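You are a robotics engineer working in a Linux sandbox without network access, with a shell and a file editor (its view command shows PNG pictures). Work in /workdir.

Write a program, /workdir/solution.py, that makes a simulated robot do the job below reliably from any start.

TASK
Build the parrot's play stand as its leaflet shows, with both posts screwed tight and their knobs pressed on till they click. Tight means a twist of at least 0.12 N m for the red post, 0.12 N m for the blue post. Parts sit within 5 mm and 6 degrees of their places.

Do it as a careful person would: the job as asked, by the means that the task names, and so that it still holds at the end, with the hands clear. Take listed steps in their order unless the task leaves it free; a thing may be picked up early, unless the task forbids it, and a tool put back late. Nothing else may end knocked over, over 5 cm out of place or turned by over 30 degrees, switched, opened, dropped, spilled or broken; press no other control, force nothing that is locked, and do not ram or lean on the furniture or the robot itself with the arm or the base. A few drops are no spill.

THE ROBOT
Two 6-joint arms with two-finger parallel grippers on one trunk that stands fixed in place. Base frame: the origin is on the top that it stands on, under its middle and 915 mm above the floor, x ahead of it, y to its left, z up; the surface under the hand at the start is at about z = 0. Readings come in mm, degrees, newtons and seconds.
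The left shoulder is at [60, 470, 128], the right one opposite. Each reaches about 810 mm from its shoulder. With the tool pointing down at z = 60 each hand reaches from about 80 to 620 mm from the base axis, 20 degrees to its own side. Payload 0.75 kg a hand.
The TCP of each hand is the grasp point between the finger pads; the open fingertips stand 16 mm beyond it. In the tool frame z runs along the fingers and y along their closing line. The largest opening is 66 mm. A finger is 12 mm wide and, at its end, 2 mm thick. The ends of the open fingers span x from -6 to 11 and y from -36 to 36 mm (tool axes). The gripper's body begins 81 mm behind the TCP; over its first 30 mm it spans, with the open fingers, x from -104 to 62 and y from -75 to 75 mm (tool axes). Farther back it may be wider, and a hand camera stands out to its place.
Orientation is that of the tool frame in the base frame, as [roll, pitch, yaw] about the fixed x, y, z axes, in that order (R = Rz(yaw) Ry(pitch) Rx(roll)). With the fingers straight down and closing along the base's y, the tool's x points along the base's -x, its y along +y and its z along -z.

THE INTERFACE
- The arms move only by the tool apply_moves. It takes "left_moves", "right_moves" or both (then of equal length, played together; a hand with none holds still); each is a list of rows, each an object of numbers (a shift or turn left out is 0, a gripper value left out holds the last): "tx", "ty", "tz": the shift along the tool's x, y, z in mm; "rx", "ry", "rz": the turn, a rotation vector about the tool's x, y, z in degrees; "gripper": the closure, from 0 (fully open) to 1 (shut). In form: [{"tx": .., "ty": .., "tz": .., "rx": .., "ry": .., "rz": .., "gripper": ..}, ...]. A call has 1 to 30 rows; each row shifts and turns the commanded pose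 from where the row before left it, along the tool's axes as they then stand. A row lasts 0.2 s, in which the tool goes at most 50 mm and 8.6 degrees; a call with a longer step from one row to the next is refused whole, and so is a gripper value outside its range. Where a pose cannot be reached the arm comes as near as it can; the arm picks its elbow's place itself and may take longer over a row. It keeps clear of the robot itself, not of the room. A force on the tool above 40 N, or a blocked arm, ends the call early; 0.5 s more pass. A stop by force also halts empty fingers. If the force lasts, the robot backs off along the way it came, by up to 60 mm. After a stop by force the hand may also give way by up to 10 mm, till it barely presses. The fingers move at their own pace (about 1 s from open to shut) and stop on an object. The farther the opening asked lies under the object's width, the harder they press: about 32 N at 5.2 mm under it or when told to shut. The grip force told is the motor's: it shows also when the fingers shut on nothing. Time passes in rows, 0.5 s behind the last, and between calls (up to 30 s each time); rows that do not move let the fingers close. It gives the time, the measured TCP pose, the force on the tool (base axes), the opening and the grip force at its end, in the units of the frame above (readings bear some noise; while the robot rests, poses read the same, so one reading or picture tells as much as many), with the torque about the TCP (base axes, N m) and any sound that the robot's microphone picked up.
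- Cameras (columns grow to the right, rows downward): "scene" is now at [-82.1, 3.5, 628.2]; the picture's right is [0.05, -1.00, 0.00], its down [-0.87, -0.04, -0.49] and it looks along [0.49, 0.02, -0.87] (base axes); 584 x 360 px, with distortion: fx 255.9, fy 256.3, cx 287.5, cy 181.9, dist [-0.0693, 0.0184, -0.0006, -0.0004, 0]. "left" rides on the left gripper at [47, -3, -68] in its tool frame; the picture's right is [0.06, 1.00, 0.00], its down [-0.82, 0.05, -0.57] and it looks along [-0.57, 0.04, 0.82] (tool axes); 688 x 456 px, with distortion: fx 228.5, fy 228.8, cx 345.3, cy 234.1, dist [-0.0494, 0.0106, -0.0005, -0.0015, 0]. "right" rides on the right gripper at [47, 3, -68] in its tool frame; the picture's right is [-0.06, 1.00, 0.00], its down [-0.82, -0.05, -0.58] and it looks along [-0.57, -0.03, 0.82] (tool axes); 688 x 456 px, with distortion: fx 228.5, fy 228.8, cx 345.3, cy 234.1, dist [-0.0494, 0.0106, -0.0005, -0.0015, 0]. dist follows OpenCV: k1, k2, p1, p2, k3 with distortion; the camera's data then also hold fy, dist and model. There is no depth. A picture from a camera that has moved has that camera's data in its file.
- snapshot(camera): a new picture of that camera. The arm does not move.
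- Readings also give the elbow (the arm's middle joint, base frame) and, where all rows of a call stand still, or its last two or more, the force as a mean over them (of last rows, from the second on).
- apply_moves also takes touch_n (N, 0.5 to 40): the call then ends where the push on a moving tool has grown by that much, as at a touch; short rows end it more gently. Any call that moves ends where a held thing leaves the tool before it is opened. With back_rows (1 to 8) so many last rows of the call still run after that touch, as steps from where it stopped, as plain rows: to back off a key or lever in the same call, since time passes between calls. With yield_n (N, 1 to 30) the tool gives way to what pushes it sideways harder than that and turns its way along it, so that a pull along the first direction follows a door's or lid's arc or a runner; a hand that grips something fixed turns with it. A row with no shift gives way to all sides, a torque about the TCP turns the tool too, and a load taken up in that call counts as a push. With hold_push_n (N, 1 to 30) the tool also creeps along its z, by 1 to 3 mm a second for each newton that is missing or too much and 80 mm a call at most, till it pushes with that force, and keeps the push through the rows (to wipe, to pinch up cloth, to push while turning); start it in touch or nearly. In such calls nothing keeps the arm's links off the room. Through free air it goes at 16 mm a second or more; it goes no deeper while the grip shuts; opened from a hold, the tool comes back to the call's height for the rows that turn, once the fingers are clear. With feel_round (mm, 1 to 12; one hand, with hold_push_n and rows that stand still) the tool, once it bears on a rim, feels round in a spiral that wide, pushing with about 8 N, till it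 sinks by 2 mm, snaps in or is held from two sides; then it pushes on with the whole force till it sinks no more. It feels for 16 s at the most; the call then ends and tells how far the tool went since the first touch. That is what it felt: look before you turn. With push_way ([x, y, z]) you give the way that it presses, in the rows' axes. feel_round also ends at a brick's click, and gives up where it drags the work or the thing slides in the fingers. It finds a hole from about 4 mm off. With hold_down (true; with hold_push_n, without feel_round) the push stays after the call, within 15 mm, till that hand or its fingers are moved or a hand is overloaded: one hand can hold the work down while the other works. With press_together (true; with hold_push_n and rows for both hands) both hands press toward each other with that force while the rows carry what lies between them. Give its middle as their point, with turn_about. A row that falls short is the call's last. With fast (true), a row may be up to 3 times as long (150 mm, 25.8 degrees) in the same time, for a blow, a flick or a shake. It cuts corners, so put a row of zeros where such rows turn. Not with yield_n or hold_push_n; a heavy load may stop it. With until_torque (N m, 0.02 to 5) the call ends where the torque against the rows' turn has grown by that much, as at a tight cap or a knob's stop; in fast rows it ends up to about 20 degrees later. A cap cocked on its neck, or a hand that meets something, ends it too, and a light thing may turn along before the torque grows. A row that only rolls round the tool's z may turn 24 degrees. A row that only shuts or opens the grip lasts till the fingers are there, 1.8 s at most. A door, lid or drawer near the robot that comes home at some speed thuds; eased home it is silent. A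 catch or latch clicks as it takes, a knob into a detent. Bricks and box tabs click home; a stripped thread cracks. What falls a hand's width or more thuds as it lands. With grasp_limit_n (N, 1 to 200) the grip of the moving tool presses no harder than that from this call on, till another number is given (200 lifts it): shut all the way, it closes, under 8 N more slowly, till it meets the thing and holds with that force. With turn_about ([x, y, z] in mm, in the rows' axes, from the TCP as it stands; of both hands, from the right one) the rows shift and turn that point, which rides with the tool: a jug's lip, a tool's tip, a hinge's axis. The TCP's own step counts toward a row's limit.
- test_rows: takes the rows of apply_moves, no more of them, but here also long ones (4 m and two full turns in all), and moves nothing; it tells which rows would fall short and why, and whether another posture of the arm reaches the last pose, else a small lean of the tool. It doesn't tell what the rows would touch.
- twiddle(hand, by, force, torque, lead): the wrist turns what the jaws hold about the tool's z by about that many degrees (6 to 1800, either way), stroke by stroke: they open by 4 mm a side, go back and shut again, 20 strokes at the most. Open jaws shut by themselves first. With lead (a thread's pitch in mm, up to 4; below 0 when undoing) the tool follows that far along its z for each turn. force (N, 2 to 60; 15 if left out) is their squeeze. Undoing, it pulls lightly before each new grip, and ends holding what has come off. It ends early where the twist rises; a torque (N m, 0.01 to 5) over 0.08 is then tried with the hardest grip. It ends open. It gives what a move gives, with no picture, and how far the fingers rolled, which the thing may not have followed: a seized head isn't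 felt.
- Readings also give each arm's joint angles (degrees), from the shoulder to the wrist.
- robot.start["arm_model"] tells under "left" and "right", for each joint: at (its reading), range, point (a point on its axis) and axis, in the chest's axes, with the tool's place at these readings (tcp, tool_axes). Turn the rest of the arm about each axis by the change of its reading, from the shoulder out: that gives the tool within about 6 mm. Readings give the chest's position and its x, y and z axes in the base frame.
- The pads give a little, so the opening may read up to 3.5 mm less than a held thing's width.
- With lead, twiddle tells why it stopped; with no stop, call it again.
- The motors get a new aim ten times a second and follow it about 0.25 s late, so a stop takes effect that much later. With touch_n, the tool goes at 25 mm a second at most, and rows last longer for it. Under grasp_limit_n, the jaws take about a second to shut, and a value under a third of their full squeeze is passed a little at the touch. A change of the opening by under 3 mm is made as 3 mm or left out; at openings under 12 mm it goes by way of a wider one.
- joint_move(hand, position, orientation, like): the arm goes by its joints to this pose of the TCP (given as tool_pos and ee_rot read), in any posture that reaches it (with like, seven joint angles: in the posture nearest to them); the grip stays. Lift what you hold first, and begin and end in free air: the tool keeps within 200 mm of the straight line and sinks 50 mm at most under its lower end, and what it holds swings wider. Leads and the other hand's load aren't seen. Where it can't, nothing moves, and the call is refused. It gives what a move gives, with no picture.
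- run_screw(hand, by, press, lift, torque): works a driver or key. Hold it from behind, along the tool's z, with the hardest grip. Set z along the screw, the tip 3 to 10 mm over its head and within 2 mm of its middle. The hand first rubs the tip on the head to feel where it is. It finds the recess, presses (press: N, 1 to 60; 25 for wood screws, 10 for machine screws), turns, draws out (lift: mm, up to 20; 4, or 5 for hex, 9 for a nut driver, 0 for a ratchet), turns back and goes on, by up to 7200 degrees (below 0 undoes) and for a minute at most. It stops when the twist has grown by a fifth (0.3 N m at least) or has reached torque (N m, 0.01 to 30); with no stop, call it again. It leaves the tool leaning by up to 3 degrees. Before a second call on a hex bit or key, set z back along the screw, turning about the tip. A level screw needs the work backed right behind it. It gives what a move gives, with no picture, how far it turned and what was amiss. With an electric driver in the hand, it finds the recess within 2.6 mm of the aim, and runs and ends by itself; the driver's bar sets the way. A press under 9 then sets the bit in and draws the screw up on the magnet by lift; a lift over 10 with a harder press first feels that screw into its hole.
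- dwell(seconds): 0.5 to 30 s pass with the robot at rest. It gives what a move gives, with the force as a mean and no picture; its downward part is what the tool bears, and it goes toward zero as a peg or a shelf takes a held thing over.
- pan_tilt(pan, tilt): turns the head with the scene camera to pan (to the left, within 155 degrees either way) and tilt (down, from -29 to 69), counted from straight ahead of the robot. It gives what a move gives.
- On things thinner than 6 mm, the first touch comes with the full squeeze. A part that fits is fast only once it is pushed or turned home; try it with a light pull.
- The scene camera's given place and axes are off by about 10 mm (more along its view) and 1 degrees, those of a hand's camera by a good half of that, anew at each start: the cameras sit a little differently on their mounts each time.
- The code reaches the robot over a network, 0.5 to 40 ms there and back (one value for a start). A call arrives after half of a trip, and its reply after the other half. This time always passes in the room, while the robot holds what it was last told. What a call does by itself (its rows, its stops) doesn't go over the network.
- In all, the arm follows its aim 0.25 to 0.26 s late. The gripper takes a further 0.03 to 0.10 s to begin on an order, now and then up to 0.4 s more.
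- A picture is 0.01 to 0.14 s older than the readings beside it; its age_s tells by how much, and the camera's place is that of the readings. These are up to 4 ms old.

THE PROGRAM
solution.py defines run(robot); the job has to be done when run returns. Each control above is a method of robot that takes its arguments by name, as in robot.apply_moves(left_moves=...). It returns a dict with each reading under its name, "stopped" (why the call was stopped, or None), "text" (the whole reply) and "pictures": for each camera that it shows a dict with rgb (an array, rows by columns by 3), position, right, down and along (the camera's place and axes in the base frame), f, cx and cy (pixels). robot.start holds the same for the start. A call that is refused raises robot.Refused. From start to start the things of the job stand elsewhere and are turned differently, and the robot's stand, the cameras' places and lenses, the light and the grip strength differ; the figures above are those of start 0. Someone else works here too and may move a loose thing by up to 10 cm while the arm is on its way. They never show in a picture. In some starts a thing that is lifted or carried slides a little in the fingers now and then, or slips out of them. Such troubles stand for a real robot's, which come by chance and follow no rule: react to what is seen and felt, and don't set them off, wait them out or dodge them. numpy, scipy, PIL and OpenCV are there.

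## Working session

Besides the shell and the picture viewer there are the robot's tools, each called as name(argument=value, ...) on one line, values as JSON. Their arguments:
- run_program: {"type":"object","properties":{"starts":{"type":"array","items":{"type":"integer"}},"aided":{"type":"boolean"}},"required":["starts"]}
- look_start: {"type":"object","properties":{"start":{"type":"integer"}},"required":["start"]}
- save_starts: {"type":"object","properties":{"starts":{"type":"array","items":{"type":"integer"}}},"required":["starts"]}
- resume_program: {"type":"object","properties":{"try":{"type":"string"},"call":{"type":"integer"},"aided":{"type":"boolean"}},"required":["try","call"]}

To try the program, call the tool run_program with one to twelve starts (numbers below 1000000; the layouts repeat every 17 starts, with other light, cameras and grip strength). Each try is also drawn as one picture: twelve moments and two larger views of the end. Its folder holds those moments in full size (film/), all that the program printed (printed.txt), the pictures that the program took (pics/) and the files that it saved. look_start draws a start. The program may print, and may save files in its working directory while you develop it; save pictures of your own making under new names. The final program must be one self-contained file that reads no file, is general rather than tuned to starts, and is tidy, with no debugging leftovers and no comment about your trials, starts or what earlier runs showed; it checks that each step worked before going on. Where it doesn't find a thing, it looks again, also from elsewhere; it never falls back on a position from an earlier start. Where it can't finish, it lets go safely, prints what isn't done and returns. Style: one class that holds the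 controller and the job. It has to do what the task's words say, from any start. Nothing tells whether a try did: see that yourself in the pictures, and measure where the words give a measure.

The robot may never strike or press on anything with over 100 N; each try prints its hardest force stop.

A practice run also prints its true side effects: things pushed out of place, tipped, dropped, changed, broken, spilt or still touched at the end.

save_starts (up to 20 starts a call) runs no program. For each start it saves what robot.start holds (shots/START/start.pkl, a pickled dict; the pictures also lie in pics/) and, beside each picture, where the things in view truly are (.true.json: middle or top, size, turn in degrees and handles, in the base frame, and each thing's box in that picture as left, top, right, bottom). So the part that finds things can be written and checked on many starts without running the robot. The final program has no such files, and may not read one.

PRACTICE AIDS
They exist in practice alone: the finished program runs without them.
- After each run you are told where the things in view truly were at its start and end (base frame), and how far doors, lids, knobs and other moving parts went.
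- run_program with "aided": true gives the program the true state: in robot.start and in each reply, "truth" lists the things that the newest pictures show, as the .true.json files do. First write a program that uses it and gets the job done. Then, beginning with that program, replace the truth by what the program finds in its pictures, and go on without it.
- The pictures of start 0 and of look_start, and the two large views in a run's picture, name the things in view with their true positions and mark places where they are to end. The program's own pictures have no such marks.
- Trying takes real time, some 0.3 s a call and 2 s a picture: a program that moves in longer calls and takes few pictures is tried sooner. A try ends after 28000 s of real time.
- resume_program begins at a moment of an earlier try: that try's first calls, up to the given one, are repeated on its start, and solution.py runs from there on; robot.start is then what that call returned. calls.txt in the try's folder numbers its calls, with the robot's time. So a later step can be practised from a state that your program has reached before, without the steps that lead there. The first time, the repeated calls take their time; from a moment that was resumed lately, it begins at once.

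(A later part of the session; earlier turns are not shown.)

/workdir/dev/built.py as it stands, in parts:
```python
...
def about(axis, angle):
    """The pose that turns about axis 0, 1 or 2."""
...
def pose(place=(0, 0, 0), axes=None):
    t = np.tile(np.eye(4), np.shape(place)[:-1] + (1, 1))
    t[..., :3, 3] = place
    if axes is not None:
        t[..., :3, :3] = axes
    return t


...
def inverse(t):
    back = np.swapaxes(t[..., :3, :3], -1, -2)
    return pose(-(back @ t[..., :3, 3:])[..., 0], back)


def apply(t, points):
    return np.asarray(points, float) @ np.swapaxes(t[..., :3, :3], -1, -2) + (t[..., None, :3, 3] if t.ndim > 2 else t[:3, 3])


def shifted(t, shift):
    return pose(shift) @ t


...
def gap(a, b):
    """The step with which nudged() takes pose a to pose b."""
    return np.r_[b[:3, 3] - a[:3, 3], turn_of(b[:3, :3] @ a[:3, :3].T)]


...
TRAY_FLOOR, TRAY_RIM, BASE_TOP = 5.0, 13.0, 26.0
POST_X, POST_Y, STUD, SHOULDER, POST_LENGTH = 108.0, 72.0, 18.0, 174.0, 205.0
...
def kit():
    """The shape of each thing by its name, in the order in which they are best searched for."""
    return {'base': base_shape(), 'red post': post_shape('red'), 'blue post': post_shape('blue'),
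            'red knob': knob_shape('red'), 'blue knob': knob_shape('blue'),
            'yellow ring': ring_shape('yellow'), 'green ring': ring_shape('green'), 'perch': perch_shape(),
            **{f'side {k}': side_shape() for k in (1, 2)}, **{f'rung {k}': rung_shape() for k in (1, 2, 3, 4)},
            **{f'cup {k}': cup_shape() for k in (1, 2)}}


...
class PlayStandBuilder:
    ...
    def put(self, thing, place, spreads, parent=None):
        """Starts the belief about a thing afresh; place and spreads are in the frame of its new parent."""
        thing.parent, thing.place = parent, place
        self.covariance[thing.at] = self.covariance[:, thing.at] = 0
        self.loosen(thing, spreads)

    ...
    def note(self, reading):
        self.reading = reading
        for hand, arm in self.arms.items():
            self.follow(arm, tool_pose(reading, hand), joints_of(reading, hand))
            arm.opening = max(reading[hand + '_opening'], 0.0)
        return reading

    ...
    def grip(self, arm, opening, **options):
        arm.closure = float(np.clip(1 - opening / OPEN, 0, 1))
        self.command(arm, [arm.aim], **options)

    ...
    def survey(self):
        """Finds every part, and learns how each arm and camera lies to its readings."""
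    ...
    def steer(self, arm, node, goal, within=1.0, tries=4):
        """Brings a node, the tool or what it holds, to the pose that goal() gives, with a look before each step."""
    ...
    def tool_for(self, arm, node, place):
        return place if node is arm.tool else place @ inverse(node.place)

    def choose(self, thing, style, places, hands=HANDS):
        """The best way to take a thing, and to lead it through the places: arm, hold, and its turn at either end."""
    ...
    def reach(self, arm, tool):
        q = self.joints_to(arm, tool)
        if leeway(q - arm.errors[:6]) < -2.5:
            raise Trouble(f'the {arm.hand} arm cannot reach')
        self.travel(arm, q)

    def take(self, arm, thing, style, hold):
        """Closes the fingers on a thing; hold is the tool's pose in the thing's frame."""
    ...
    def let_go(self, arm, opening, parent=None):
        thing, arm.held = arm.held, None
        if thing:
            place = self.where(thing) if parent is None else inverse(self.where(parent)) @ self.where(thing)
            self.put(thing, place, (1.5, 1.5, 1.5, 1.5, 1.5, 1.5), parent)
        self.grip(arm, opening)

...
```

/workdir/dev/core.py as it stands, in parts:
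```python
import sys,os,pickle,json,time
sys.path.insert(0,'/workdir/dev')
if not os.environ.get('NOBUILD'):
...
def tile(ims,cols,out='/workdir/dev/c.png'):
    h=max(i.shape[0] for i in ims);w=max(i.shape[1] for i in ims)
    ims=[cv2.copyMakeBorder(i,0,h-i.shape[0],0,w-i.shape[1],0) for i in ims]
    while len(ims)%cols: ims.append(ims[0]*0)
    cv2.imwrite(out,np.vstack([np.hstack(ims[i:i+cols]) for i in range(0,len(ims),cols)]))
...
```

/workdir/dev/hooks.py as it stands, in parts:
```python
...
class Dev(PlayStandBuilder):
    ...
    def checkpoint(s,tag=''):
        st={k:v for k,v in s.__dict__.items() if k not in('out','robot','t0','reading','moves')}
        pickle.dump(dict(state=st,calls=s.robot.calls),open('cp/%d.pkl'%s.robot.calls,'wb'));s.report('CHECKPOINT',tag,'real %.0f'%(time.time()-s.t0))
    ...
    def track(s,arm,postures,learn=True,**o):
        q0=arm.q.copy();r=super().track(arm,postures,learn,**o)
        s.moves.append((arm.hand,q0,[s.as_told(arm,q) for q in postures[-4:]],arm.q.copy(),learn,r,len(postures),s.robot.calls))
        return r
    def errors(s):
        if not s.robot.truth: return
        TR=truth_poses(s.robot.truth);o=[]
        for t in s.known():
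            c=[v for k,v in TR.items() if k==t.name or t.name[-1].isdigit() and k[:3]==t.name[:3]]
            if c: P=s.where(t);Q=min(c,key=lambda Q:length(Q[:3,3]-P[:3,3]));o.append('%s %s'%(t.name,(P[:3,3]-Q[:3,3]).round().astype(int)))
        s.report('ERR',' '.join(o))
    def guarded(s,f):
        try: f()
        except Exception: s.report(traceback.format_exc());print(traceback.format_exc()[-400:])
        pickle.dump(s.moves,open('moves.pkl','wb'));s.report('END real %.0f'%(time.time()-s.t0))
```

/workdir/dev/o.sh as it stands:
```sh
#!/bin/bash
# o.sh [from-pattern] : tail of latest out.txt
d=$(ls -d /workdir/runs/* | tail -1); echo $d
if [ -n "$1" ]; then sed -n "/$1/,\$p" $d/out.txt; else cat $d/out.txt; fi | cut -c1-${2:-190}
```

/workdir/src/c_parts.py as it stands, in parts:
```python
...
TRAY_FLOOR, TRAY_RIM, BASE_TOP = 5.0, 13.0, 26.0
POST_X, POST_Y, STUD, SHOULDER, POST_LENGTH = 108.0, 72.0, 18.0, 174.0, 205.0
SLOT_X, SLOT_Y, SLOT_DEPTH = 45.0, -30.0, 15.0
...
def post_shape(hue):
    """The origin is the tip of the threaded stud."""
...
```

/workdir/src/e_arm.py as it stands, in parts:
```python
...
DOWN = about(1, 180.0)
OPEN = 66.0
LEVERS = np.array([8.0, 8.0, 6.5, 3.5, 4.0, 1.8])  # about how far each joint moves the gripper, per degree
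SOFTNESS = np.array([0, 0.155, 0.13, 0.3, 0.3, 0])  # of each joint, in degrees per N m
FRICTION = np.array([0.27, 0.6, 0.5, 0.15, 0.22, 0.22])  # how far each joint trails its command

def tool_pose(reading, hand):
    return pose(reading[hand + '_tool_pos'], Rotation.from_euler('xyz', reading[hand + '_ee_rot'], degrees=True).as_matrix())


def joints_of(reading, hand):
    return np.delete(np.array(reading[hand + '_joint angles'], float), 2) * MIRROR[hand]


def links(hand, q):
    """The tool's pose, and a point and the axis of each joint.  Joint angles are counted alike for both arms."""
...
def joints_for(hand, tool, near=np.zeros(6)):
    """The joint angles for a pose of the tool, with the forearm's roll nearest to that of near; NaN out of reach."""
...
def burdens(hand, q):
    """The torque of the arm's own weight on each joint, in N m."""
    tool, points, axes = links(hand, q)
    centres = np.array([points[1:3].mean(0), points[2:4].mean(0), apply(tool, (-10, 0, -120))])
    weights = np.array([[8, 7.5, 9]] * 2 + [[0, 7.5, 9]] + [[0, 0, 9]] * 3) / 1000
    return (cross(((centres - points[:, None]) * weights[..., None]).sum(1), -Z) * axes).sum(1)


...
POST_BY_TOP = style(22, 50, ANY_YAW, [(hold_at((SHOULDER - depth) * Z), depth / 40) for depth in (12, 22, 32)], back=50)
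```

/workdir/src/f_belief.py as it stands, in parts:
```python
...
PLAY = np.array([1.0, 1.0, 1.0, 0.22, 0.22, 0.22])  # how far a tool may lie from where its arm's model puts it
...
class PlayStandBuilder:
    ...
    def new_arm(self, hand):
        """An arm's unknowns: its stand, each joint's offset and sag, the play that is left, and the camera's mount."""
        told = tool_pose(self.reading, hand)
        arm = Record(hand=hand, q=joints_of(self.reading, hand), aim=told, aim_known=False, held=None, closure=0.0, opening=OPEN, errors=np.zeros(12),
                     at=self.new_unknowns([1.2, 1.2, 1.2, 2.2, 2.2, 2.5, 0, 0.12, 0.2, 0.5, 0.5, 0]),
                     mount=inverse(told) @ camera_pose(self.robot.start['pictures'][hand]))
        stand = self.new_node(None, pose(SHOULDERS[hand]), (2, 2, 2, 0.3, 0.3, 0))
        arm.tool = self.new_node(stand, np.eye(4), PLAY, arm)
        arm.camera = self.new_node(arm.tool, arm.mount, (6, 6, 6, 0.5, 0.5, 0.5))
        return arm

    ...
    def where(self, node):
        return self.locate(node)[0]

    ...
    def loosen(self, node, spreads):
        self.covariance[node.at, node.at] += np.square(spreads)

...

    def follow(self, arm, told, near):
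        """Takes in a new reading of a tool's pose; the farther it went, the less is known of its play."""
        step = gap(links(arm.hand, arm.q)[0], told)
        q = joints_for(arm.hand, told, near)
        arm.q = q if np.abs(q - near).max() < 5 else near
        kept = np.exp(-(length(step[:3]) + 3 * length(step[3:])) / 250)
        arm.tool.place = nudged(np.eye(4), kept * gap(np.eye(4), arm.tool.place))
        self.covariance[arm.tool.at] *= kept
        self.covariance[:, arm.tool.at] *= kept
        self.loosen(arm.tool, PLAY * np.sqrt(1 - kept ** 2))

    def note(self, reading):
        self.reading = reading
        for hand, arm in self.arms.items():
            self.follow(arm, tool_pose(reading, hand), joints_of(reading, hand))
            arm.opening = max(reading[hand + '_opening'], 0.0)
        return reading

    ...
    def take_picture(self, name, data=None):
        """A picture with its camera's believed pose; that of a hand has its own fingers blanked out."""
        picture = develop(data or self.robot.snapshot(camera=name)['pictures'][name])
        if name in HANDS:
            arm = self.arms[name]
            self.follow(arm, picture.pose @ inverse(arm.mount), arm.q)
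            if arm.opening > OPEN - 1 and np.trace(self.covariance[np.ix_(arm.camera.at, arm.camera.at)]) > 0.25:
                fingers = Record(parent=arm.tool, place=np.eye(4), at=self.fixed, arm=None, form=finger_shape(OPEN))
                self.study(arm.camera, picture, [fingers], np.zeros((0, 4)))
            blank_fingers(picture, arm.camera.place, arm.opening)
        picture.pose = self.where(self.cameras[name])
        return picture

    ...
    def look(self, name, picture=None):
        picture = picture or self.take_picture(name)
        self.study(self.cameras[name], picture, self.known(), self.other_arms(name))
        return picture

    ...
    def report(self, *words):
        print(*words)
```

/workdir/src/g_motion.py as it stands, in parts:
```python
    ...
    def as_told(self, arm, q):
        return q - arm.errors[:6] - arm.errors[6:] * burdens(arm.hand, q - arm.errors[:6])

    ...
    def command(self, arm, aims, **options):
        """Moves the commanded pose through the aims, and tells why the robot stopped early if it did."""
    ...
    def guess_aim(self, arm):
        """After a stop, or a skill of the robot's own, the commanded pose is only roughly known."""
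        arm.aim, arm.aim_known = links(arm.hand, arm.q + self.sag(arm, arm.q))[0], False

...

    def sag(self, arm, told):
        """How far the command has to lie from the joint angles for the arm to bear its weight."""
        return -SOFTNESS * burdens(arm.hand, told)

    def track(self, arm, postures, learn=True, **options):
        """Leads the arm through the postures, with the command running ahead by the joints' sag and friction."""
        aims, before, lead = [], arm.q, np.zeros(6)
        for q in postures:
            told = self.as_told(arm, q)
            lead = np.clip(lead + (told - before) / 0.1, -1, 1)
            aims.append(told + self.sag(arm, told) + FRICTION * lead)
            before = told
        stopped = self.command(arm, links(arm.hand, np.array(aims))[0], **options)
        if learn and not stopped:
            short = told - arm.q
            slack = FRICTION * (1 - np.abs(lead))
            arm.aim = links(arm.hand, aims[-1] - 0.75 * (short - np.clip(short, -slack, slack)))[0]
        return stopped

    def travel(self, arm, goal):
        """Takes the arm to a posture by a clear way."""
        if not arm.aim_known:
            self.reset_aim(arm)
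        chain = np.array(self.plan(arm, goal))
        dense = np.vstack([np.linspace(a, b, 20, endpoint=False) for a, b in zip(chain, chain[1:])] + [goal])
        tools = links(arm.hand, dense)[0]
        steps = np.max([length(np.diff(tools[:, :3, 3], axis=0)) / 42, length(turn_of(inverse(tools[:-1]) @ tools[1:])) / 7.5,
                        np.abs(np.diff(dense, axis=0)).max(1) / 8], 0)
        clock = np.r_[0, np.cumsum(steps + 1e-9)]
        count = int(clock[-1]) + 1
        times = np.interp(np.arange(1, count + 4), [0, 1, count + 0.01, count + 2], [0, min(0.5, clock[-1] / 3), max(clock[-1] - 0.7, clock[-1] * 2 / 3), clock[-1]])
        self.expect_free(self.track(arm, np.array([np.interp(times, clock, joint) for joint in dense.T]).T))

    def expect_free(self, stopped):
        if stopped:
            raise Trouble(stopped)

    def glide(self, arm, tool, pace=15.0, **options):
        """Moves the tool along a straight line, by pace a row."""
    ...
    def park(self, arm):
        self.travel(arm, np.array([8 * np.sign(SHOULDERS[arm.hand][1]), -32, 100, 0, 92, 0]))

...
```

```bash
cd /workdir; python - <<'E'
p='src/e_arm.py';s=open(p).read()
a=s.index("SOFTNESS =");b=s.index("\n\n\ndef tool_pose")
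s=s[:a]+'''# How far each joint trails its command: per N m that it bears, by friction, and by friction per N m.
TRAIL = np.array([[0, -0.155, -0.13, -0.3, -0.3, 0], [0.27, 0.15, 0.28, 0.12, 0.1, 0.24], [0, 0.07, 0.03, 0, 0, 0]]).T
TRAIL_SPREAD = np.array([[0, 0.03, 0.03, 0.15, 0.15, 0], [0.08, 0.1, 0.1, 0.04, 0.05, 0.08], [0, 0.01, 0.01, 0, 0, 0]]).T'''+s[b:]
open(p,'w').write(s)
p='src/f_belief.py';s=open(p).read()
s=s.replace('''        told = tool_pose(self.reading, hand)
        arm = Record(hand=hand, q=joints_of(self.reading, hand), aim=told, aim_known=False, held=None, closure=0.0, opening=OPEN, errors=np.zeros(12),
''','''        q = joints_of(self.reading, hand)
        told = links(hand, q)[0]
        arm = Record(hand=hand, q=q, aim=told, aim_known=False, held=None, closure=0.0, opening=OPEN, errors=np.zeros(12),
                     trail=TRAIL.copy(), trail_covariance=TRAIL_SPREAD[:, None] ** 2 * np.eye(3),
''')
s=s.replace('''    def follow(self, arm, told, near):
        """Takes in a new reading of a tool's pose; the farther it went, the less is known of its play."""
        step = gap(links(arm.hand, arm.q)[0], told)
        q = joints_for(arm.hand, told, near)
        arm.q = q if np.abs(q - near).max() < 5 else near
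''','''    def follow(self, arm, q):
        """Takes in new joint angles; the farther the tool went, the less is known of its play."""
        step = gap(links(arm.hand, arm.q)[0], links(arm.hand, q)[0])
        arm.q = q
''')
s=s.replace("self.follow(arm, tool_pose(reading, hand), joints_of(reading, hand))","self.follow(arm, joints_of(reading, hand))")
s=s.replace('''            self.follow(arm, picture.pose @ inverse(arm.mount), arm.q)
''','')
s=s.replace("        self.loosen(arm.tool, PLAY * np.sqrt(1 - kept ** 2))","        self.loosen(arm.tool, PLAY * np.sqrt(1.03 - kept ** 2))")
open(p,'w').write(s)
p='src/e_arm.py';s=open(p).read()
a=s.index("def tool_pose");b=s.index("def joints_of")
s=s[:a]+s[b:]
open(p,'w').write(s)
p='src/g_motion.py';s=open(p).read()
a=s.index("    def sag(");b=s.index("    def travel(")
s=s[:a]+'''    def ahead(self, arm, told, lead=np.zeros(6)):
        """The command that brings the joints to these angles, and the terms of which their trail is made up.

        lead is 1 or -1 for a joint that is moving, and 0 for one that is to stay.
        """
        load = burdens(arm.hand, told)
        terms = np.c_[load, lead, lead * np.abs(load)]
        return told + (arm.trail * terms).sum(1), terms

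    def track(self, arm, postures, free=True, **options):
        """Leads the arm through the postures; in free air, it learns from where it ends how its joints trail."""
        aims, before, lead = [], arm.q, np.zeros(6)
        for q in postures:
            told = self.as_told(arm, q)
            lead = np.clip(lead + (told - before) / 0.12, -1, 1)
            aim, terms = self.ahead(arm, told, lead)
            aims.append(aim)
            before = told
        stopped = self.command(arm, links(arm.hand, np.array(aims))[0], **options)
        if free and arm.aim_known and abs(told[4]) > 15:
            linked = (arm.trail_covariance @ terms[..., None])[..., 0]
            gains = linked / ((linked * terms).sum(1) + (0.18 + 0.6 * (1 - np.abs(lead))) ** 2)[:, None]
            arm.trail += gains * np.clip(told - arm.q, -0.6, 0.6)[:, None]
            arm.trail_covariance += (0.03 * TRAIL_SPREAD[:, None]) ** 2 * np.eye(3) - gains[:, :, None] * linked[:, None]
        return stopped

'''+s[b:]
s=s.replace("links(arm.hand, arm.q + self.sag(arm, arm.q))[0], False","links(arm.hand, self.ahead(arm, arm.q)[0])[0], False")
s=s.replace("self.travel(arm, np.array([8","self.travel(arm, np.array([8")
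open(p,'w').write(s)
p='dev/hooks.py';s=open(p).read()
s=s.replace("learn=True","free=True").replace("postures,learn,","postures,free,").replace(",learn,r,",",free,r,")
open(p,'w').write(s)
E
grep -n "tool_pose" src/*.py
cat > solution.py <<'E'
import sys; sys.path.insert(0,'/workdir/dev')
from hooks import *
def run(robot):
    B=Dev(robot)
    def job():
        B.survey();B.look('scene');B.errors();B.checkpoint('survey');B.verbose=False
        post=B.things['red post'];hole=lambda h: B.where(B.base)@pose((-POST_X,POST_Y,BASE_TOP+h))
        w=B.choose(post,POST_BY_TOP,[hole(10),hole(-STUD)])
        a=w.arm;B.take(a,post,POST_BY_TOP,w.first@w.hold);post.place=post.place@w.first
        B.expect_free(B.glide(a,shifted(B.where(a.tool),35*Z),8));B.look(a.hand);B.report(gap(inverse(w.hold),post.place))
        B.reach(a,B.tool_for(a,post,hole(15)@w.last))
        B.steer(a,post,lambda:hole(10)@w.last,.3,8);B.report(gap(inverse(w.hold),post.place))
        B.report(a.trail.T)
        B.w=w;B.checkpoint('over hole');B.verbose=True
        R=B.arms['right'];T=pose(hole(10)[:3,3]+[0,-150,40])@about(2,90)@about(1,-50)@DOWN
        B.reach(R,T);B.look('right')
        B.report(gap(B.where(post),hole(10)@w.last));B.checkpoint('watched')
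    B.guarded(job)
E
```

```text
(no output)
```

run_program(starts=[1], aided=true)

```text
start 1: the program ran to its end; ended at 57 s after 45 calls; force stops 0; side effects: gym red post is still touched; picture: runs/016_start1/film.png
truly, at the start (base frame, mm): play stand base middle [267.0, -90.0, 18.0], turned -90.0 degrees; ladder side middle [362.0, -366.0, 72.0], turned 8.0 degrees; ladder side middle [421.0, -357.0, 72.0], turned 8.0 degrees; ladder rung middle [255.0, -327.0, 12.0], turned -82.0 degrees; ladder rung middle [264.0, -387.0, 12.0], turned -82.0 degrees; ladder rung middle [273.0, -446.0, 12.0], turned -82.0 degrees; ladder rung middle [281.0, -505.0, 12.0], turned -82.0 degrees; treat cup middle [181.0, 324.0, 22.0], turned -91.0 degrees; treat cup middle [179.0, 234.0, 22.0], turned -91.0 degrees; yellow chew ring middle [419.0, -479.0, 13.0], turned -82.0 degrees; green chew ring middle [262.0, 197.0, 13.0], turned -91.0 degrees; perch middle [265.0, 135.0, 14.0], turned -1.0 degrees; red post middle [354.0, 320.0, 111.0], turned -91.0 degrees; red knob middle [267.0, 332.0, 18.0], turned -91.0 degrees; blue post middle [353.0, 245.0, 111.0], turned -91.0 degrees; blue knob middle [265.0, 270.0, 18.0], turned -91.0 degrees
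truly, at the end (base frame, mm): play stand base middle [267.0, -90.0, 18.0], turned -90.0 degrees; ladder side middle [362.0, -366.0, 72.0], turned 8.0 degrees; ladder side middle [421.0, -357.0, 72.0], turned 8.0 degrees; ladder rung middle [255.0, -327.0, 12.0], turned -82.0 degrees; ladder rung middle [264.0, -387.0, 12.0], turned -82.0 degrees; ladder rung middle [273.0, -446.0, 12.0], turned -82.0 degrees; ladder rung middle [281.0, -505.0, 12.0], turned -82.0 degrees; treat cup middle [181.0, 324.0, 22.0], turned -91.0 degrees; treat cup middle [179.0, 234.0, 22.0], turned -91.0 degrees; yellow chew ring middle [419.0, -479.0, 13.0], turned -82.0 degrees; green chew ring middle [262.0, 197.0, 13.0], turned -91.0 degrees; perch middle [265.0, 135.0, 14.0], turned -1.0 degrees; red post middle [338.0, 18.0, 142.0], turned -121.0 degrees; red knob middle [267.0, 332.0, 18.0], turned -91.0 degrees; blue post middle [353.0, 245.0, 111.0], turned -91.0 degrees; blue knob middle [265.0, 270.0, 18.0], turned -91.0 degrees
```

```bash
cd /workdir; dev/o.sh "CHECKPOINT survey"
```

```text
/workdir/runs/016_start1
  16    28 CHECKPOINT survey real 28
  18    32   miss [ 1.22 -0.07 -0.09  0.13 -0.01  0.24]
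  20    35   miss [ 0.7  -0.61  1.72 -0.08 -0.01  0.06]
  22    36   miss [-0.11 -0.21 -0.34 -0.13 -0.08  0.03]
  23    37 gripped red post 20.5 28.5
  25    39 [-0.14 -0.69  0.41  0.28 -0.12 -0.05]
  27    43   miss [ 2.   -1.14 -4.18 -0.15 -0.09  0.13]
  29    44   miss [ 1.94 -1.25  4.93 -0.42 -0.21  0.14]
  31    45   miss [ 0.89 -0.01 -0.39 -0.05 -0.02  0.08]
  33    46   miss [ 1.96 -1.67 -1.45 -0.28 -0.15  0.09]
  35    47   miss [ 0.94 -0.19  6.28 -0.33 -0.18  0.11]
  37    48   miss [ 0.79 -0.32 -1.68  0.    0.06  0.09]
  39    50   miss [-0.36  2.56 -0.41  0.45  0.24  0.12]
  41    51   miss [ 0.37  1.46 -0.12  0.03 -0.03  0.1 ]
  43    52   miss [ 0.95  0.26 -0.32 -0.08 -0.07  0.1 ]
  43    52 [-0.31 -0.56  0.44  0.23 -0.22 -0.06]
  43    52 [[ 0.   -0.18 -0.14 -0.3  -0.37  0.  ]
 [ 0.27  0.25  0.34  0.1   0.05  0.2 ]
 [ 0.    0.07  0.03  0.    0.    0.  ]]
  43    52 CHECKPOINT over hole real 61
  45    57   look right [-0.44  0.2  -2.4   0.31  0.42  0.5 ] bb:93/325 rp:81/132 bp:0/33 rk:66/8 bk:56/11 gr:92/11 pp:63/49
  45    57 [ 0.55 -0.74 -1.29 -0.1  -0.05  0.  ]
  45    57 CHECKPOINT watched real 68
  45    57 END real 68
```

```bash
cd /workdir/dev; python - <<'E'
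from core import *
M=pickle.load(open('/workdir/runs/016_start1/moves.pkl','rb'))
for m in M[9:]: print(m[7],m[0],m[6],'want',(m[2][-1]-m[1]),'moved',m[3]-m[1],'err',(m[3]-m[2][-1]))
tile([cv2.imread('/workdir/runs/016_start1/ov/'+f) for f in ('0043_left.jpg','0045_right.jpg')],2)
E
```

```text
19 left 8 want [ 0.03  1.78  7.78  0.13 -9.5  -0.24] moved [ 0.   1.8  8.2  0.2 -9.8 -0.2] err [-0.03  0.02  0.42  0.07 -0.3   0.04]
21 left 2 want [ 0.    0.06 -0.4  -0.07  0.3  -0.03] moved [ 0.   0.1 -0.5  0.   0.5  0. ] err [-0.    0.04 -0.1   0.07  0.2   0.03]
24 left 6 want [-0.   -1.22 -5.48 -0.01  6.69  0.03] moved [ 0.  -1.2 -5.5 -0.2  6.7  0.1] err [ 0.    0.02 -0.02 -0.19  0.01  0.07]
26 left 13 want [-31.51  45.29 -65.8    0.61  20.54  -2.17] moved [-31.7  45.2 -65.7   0.6  20.6  -2.1] err [-0.19 -0.09  0.1  -0.01  0.06  0.07]
28 left 2 want [ 0.12  0.01  0.8  -0.   -0.98 -0.02] moved [ 0.   0.1  1.5  0.  -1.3  0. ] err [-0.12  0.09  0.7   0.   -0.32  0.02]
30 left 2 want [ 0.13  0.11 -1.16 -0.03  0.59 -0.  ] moved [ 0.1  0.1 -1.3  0.   0.8  0. ] err [-0.03 -0.01 -0.14  0.03  0.21  0.  ]
32 left 2 want [ 0.09  0.02  0.04 -0.01 -0.11  0.01] moved [ 0.   0.  -0.2  0.   0.5  0. ] err [-0.09 -0.02 -0.24  0.01  0.61 -0.01]
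34 left 2 want [ 0.1   0.06  0.18 -0.02 -0.55  0.  ] moved [ 0.   0.2  1.2  0.  -1.3  0. ] err [-0.1   0.14  1.02  0.02 -0.75 -0.  ]
36 left 3 want [ 0.09 -0.12 -1.01 -0.02  0.75 -0.02] moved [ 0.  -0.3 -1.   0.   0.9  0. ] err [-0.09 -0.18  0.01  0.02  0.15  0.02]
38 left 2 want [ 0.09  0.2  -0.04 -0.05 -0.13 -0.01] moved [ 0.   0.   0.2 -0.1 -0.7  0. ] err [-0.09 -0.2   0.24 -0.05 -0.57  0.01]
40 left 2 want [ 0.1   0.26 -0.39  0.02  0.64 -0.01] moved [ 0.   0.7 -1.2  0.   1.   0. ] err [-0.1   0.44 -0.81 -0.02  0.36  0.01]
42 left 2 want [ 0.09 -0.42  0.78  0.04 -0.35 -0.01] moved [ 0.  -0.2  0.3  0.   0.   0. ] err [-0.09  0.22 -0.48 -0.04  0.35  0.01]
44 right 21 want [  42.72   43.24   21.86   74.97  -51.33 -112.97] moved [  42.5   43.3   21.5   74.2  -51.1 -112.5] err [-0.22  0.06 -0.36 -0.77  0.23  0.47]
```

View /workdir/dev/c.png

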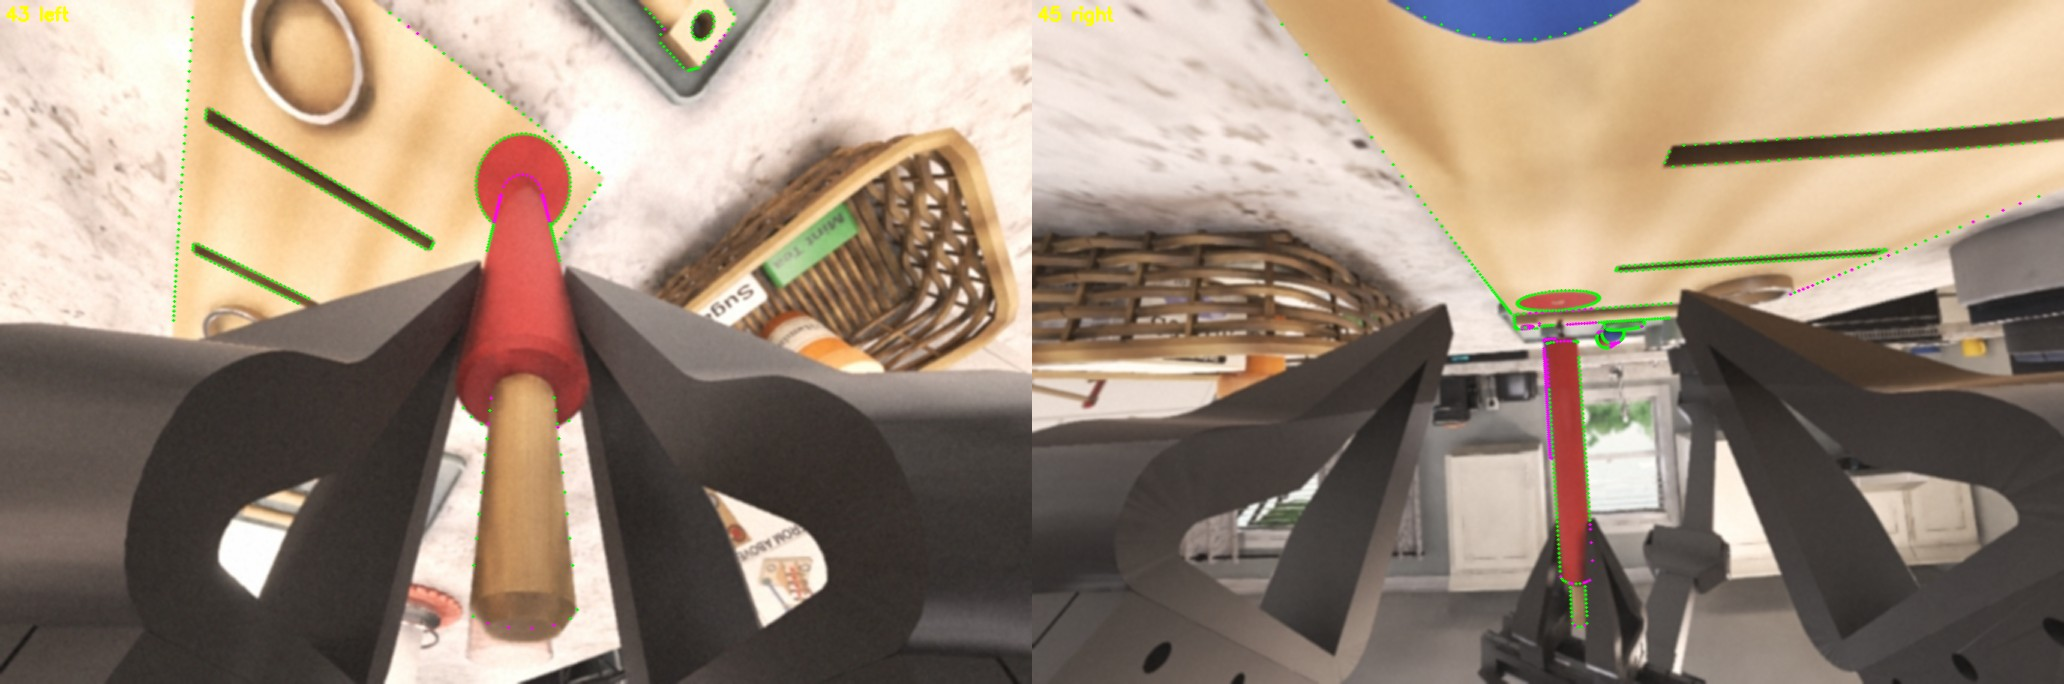

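```bash
cd /workdir/dev; ls ../runs/016_start1/pics | tail -3; python - <<'E'
from core import *
import glob
f=sorted(glob.glob('/workdir/runs/016_start1/pics/*right.png'))[-1]
im=cv2.imread(f)[185:245,310:395]
tile([cv2.resize(im,None,fx=8,fy=8,interpolation=cv2.INTER_CUBIC)],1)
E
```

```text
050_left.png
053_right.json
053_right.png
```

View /workdir/dev/c.png

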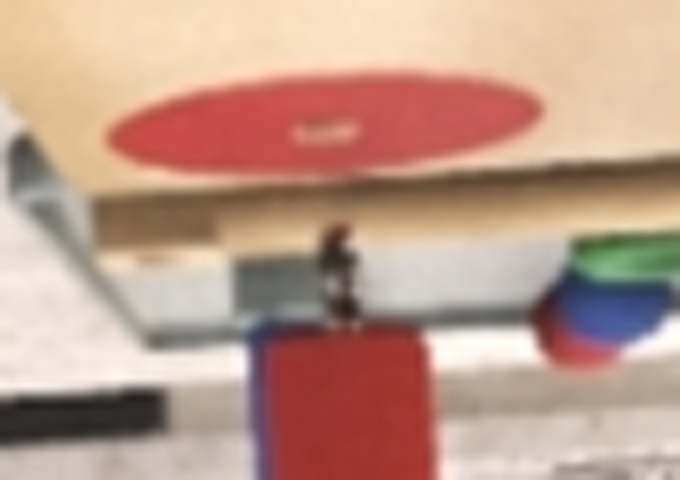

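```bash
cd /workdir; cat > solution.py <<'E'
import sys; sys.path.insert(0,'/workdir/dev')
from hooks import *
def run(robot):
    B=Dev(robot,'/workdir/runs/016_start1/cp/45.pkl')
    def job():
        post=B.things['red post'];hole=lambda h: B.where(B.base)@pose((-POST_X,POST_Y,BASE_TOP+h));w=B.w;a=w.arm
        def st(tag):
            B.verbose=False;B.look('right');r=B.reading
            B.report(tag,gap(hole(0)@w.last,B.where(post)),'F',r['left_contact_force'],r['left_torque'],'open',r['left_opening'],r['stopped'])
        st('hover')
        B.glide(a,B.tool_for(a,post,hole(-8)@w.last),2.5,free=False,touch_n=5);st('down')
        B.command(a,[a.aim]*3,hold_push_n=8,feel_round=4);st('feel')
        B.checkpoint('felt')
        for k in range(3):
            B.note(B.robot.twiddle(hand='left',by=720,force=15,torque=0.2,lead=1.0));B.put(post,B.where(post),(3,3,3,2,2,0)) if post.parent else B.loosen(post,(3,3,3,2,2,0));a.held=None;st('twiddle')
    B.guarded(job)
E
```

```text
(no output)
```

resume_program(try="016_start1", call=45, aided=true)

```text
start 1: the program ran to its end; ended at 183 s after 11 calls; force stops 0; side effects: gym red post is still touched; picture: runs/017_start1/film.png
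truly, at the start (base frame, mm): play stand base middle [267.0, -90.0, 18.0], turned -90.0 degrees; ladder side middle [362.0, -366.0, 72.0], turned 8.0 degrees; ladder side middle [421.0, -357.0, 72.0], turned 8.0 degrees; ladder rung middle [255.0, -327.0, 12.0], turned -82.0 degrees; ladder rung middle [264.0, -387.0, 12.0], turned -82.0 degrees; ladder rung middle [273.0, -446.0, 12.0], turned -82.0 degrees; ladder rung middle [281.0, -505.0, 12.0], turned -82.0 degrees; treat cup middle [181.0, 324.0, 22.0], turned -91.0 degrees; treat cup middle [179.0, 234.0, 22.0], turned -91.0 degrees; yellow chew ring middle [419.0, -479.0, 13.0], turned -82.0 degrees; green chew ring middle [262.0, 197.0, 13.0], turned -91.0 degrees; perch middle [265.0, 135.0, 14.0], turned -1.0 degrees; red post middle [354.0, 320.0, 111.0], turned -91.0 degrees; red knob middle [267.0, 332.0, 18.0], turned -91.0 degrees; blue post middle [353.0, 245.0, 111.0], turned -91.0 degrees; blue knob middle [265.0, 270.0, 18.0], turned -91.0 degrees
truly, at the end (base frame, mm): play stand base middle [267.0, -89.0, 18.0], turned -90.0 degrees; ladder side middle [362.0, -366.0, 72.0], turned 8.0 degrees; ladder side middle [421.0, -357.0, 72.0], turned 8.0 degrees; ladder rung middle [255.0, -327.0, 12.0], turned -82.0 degrees; ladder rung middle [264.0, -387.0, 12.0], turned -82.0 degrees; ladder rung middle [273.0, -446.0, 12.0], turned -82.0 degrees; ladder rung middle [281.0, -505.0, 12.0], turned -82.0 degrees; treat cup middle [181.0, 324.0, 22.0], turned -91.0 degrees; treat cup middle [179.0, 234.0, 22.0], turned -91.0 degrees; yellow chew ring middle [419.0, -479.0, 13.0], turned -82.0 degrees; green chew ring middle [262.0, 197.0, 13.0], turned -91.0 degrees; perch middle [265.0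, 135.0, 14.0], turned -1.0 degrees; red post middle [338.0, 19.0, 120.0], turned 76.0 degrees; red knob middle [267.0, 332.0, 18.0], turned -91.0 degrees; blue post middle [353.0, 245.0, 111.0], turned -91.0 degrees; blue knob middle [265.0, 270.0, 18.0], turned -91.0 degrees
```

```bash
cd /workdir; dev/o.sh "" 420
```

```text
/workdir/runs/017_start1
  46    57 hover [-0.63  0.69 11.31  0.11  0.05 -0.  ] F [6.7, -12.1, 3.1] [0.05, 0.03, 0.08] open 20.5 None
  48    60 down [ 0.42 -0.88 -5.14 -0.15 -0.15 -0.05] F [7.7, -14.6, 3.0] [0.11, 0.03, 0.0] open 20.5 None
  49    60    TEXT apply_moves the left tool went since the first touch: [1.6, -2.7, -4.9] | stopped in row 3 (left hand): it sank and bears again, or is held from two sides; the commanded pose is now the measured one
  50    74 feel [  3.5   -8.41 -14.58  -2.16  -0.92  -0.24] F [3.5, -6.0, 5.0] [0.11, -0.07, 0.03] open 20.5 stopped in row 3 (left hand): it sank and bears again, or is held from two sides; the commanded pose is now the measured one
  50    74 CHECKPOINT felt real 24
  51    74    TEXT twiddle fingers rolled: 151.0 | strokes: 5 | stopped: the twist at the wrist rose to the torque asked for
  52   119 twiddle [   0.56   -3.08  -11.54    1.38    0.47 -176.48] F [-1.1, 2.3, -1.7] [-0.12, 0.05, 0.39] open 52.8 the twist at the wrist rose to the torque asked for
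  53   119    TEXT twiddle fingers rolled: 13.0 | strokes: 3 | stopped: the arm has no room for the strokes
  54   152 twiddle [   0.53   -3.85  -11.16    1.46   -0.06 -176.49] F [3.1, -3.9, -0.6] [0.03, 0.0, 0.12] open 20.9 the arm has no room for the strokes
  55   152    TEXT twiddle fingers rolled: 3.0 | strokes: 3 | stopped: the arm has no room for the strokes
  56   183 twiddle [   0.56   -4.45  -10.96    1.49   -0.54 -176.5 ] F [2.2, -3.7, 0.7] [-0.03, 0.06, 0.04] open 21.0 the arm has no room for the strokes
  56   183 END real 115
```

```bash
cd /workdir/dev; python - <<'E'
from core import *
import glob
fs=sorted(glob.glob('/workdir/runs/017_start1/pics/*right.png'));print(fs)
tile([cv2.resize(cv2.imread(f)[175:430,315:395],None,fx=3.5,fy=3.5,interpolation=cv2.INTER_CUBIC) for f in fs[-6:]],6)
E
cat ../runs/017_start1/printed.txt | tail; tail -12 ../runs/017_start1/calls.txt
```

```text
['/workdir/runs/017_start1/pics/055_right.png', '/workdir/runs/017_start1/pics/056_right.png', '/workdir/runs/017_start1/pics/058_right.png', '/workdir/runs/017_start1/pics/061_right.png', '/workdir/runs/017_start1/pics/064_right.png', '/workdir/runs/017_start1/pics/067_right.png', '/workdir/runs/017_start1/pics/070_right.png']
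45 56.9 s snapshot
46 56.9 s snapshot
47 59.5 s apply_moves
48 59.5 s snapshot
49 73.9 s apply_moves
50 73.9 s snapshot
51 119.3 s twiddle
52 119.4 s snapshot
53 152.1 s twiddle
54 152.1 s snapshot
55 183.3 s twiddle
56 183.3 s snapshot
```

View /workdir/dev/c.png

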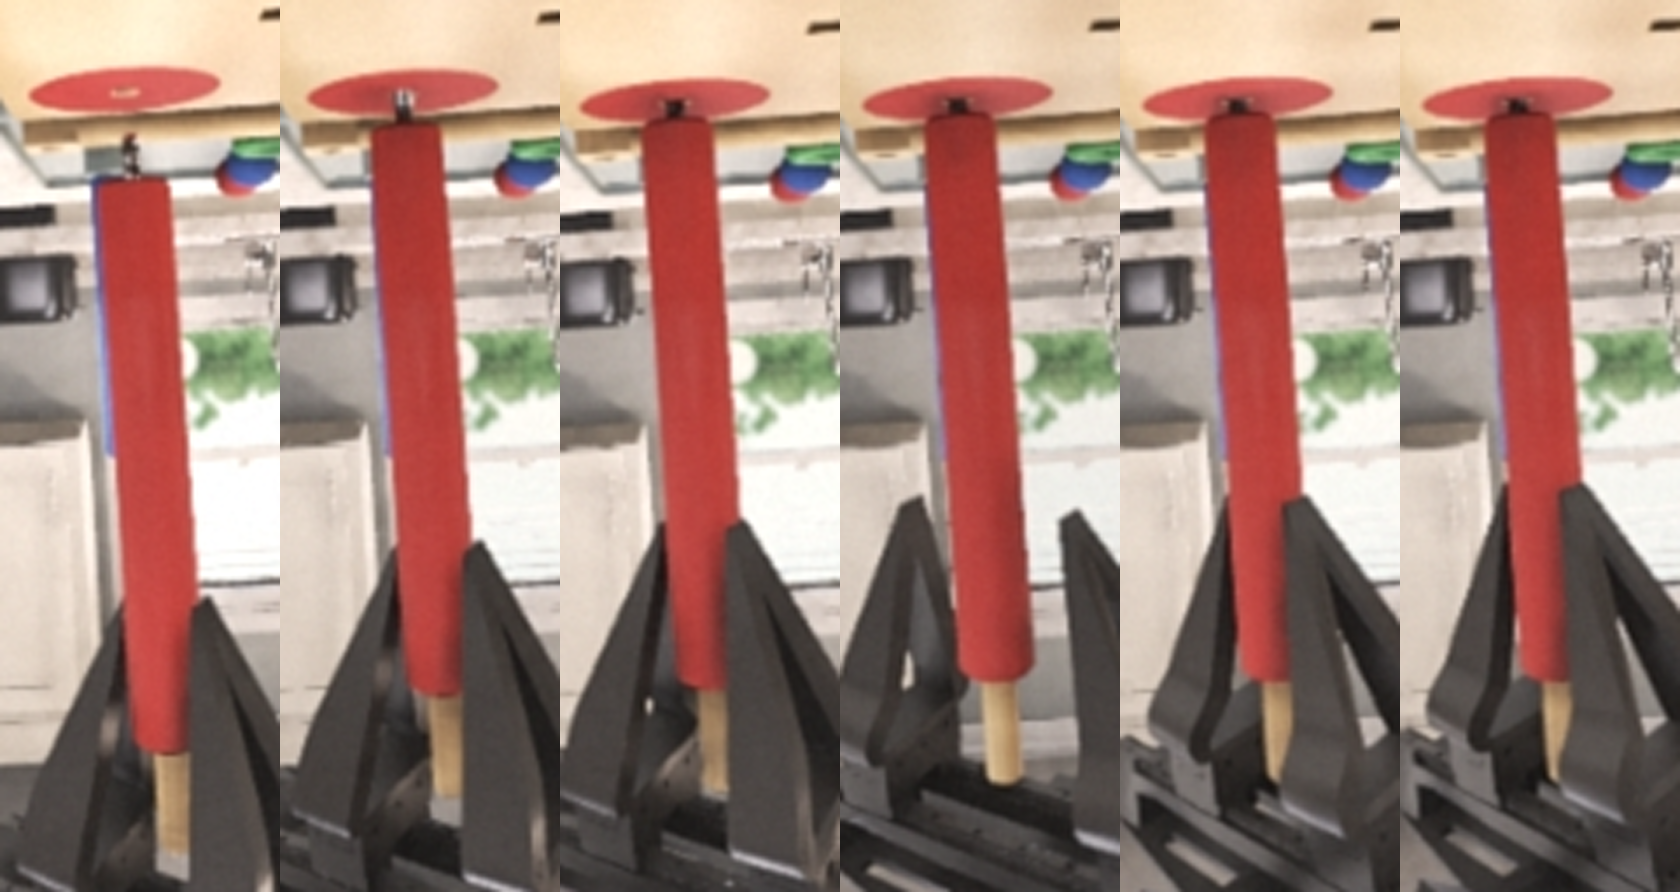

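```bash
cd /workdir; sed -i 's/108.0, 72.0, 18.0, 174.0/108.0, 72.0, 14.0, 174.0/' src/c_parts.py; cat > solution.py <<'E'
import sys; sys.path.insert(0,'/workdir/dev')
from hooks import *
def run(robot):
    B=Dev(robot,'/workdir/runs/016_start1/cp/45.pkl')
    def job():
        post=B.things['red post'];hole=lambda h: B.where(B.base)@pose((-POST_X,POST_Y,BASE_TOP+h));w=B.w;a=w.arm;post.form=post_shape('red')
        def st(tag,look=True):
            B.verbose=False
            if look: B.loosen(B.arms['right'].tool,PLAY);B.loosen(post,np.ones(6)*.7);B.look('right')
            r=B.reading
            B.report(tag,gap(hole(0),B.where(post))[:3],'tilt',B.where(post)[:2,2]*57.3,'tool',apply(inverse(hole(0)),B.where(a.tool)[:3,3]),'trail',joints_for('left',a.aim,a.q)-a.q,'F',r['left_contact_force'],r['left_torque'],r['left_opening'],r['stopped'])
        st('hover')
        B.glide(a,B.tool_for(a,post,hole(-12)@w.last),2.5,free=False,touch_n=5);st('down')
        B.checkpoint('down')
        def roll(by,**o):
            n=int(abs(by)/23)+1;B.note(B.robot.apply_moves(left_moves=[dict(rz=by/n)]*n,**o));a.aim=a.aim@about(2,by)
        for k in range(5): roll(30);st('roll',k==4)
        B.let_go(a,40);st('open')
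        for k in range(3):
            roll(-300);B.grip(a,0,grasp_limit_n=8);st('shut')
            for j in range(4): roll(75);st('roll',False)
            B.grip(a,40);st('open')
        B.checkpoint('end')
    B.guarded(job)
E
```

```text
(no output)
```

resume_program(try="016_start1", call=45, aided=true)

```text
start 1: the program ran to its end; ended at 106 s after 38 calls; force stops 0; side effects: none; picture: runs/018_start1/film.png
truly, at the start (base frame, mm): play stand base middle [267.0, -90.0, 18.0], turned -90.0 degrees; ladder side middle [362.0, -366.0, 72.0], turned 8.0 degrees; ladder side middle [421.0, -357.0, 72.0], turned 8.0 degrees; ladder rung middle [255.0, -327.0, 12.0], turned -82.0 degrees; ladder rung middle [264.0, -387.0, 12.0], turned -82.0 degrees; ladder rung middle [273.0, -446.0, 12.0], turned -82.0 degrees; ladder rung middle [281.0, -505.0, 12.0], turned -82.0 degrees; treat cup middle [181.0, 324.0, 22.0], turned -91.0 degrees; treat cup middle [179.0, 234.0, 22.0], turned -91.0 degrees; yellow chew ring middle [419.0, -479.0, 13.0], turned -82.0 degrees; green chew ring middle [262.0, 197.0, 13.0], turned -91.0 degrees; perch middle [265.0, 135.0, 14.0], turned -1.0 degrees; red post middle [354.0, 320.0, 111.0], turned -91.0 degrees; red knob middle [267.0, 332.0, 18.0], turned -91.0 degrees; blue post middle [353.0, 245.0, 111.0], turned -91.0 degrees; blue knob middle [265.0, 270.0, 18.0], turned -91.0 degrees
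truly, at the end (base frame, mm): play stand base middle [267.0, -90.0, 18.0], turned -90.0 degrees; ladder side middle [362.0, -366.0, 72.0], turned 8.0 degrees; ladder side middle [421.0, -357.0, 72.0], turned 8.0 degrees; ladder rung middle [255.0, -327.0, 12.0], turned -82.0 degrees; ladder rung middle [264.0, -387.0, 12.0], turned -82.0 degrees; ladder rung middle [273.0, -446.0, 12.0], turned -82.0 degrees; ladder rung middle [281.0, -505.0, 12.0], turned -82.0 degrees; treat cup middle [181.0, 324.0, 22.0], turned -91.0 degrees; treat cup middle [179.0, 234.0, 22.0], turned -91.0 degrees; yellow chew ring middle [419.0, -479.0, 13.0], turned -82.0 degrees; green chew ring middle [262.0, 197.0, 13.0], turned -91.0 degrees; perch middle [265.0, 135.0, 14.0], turned -1.0 degrees; red post middle [282.0, -56.0, 37.0], turned -158.0 degrees; red knob middle [267.0, 332.0, 18.0], turned -91.0 degrees; blue post middle [353.0, 245.0, 111.0], turned -91.0 degrees; blue knob middle [265.0, 270.0, 18.0], turned -91.0 degrees
```

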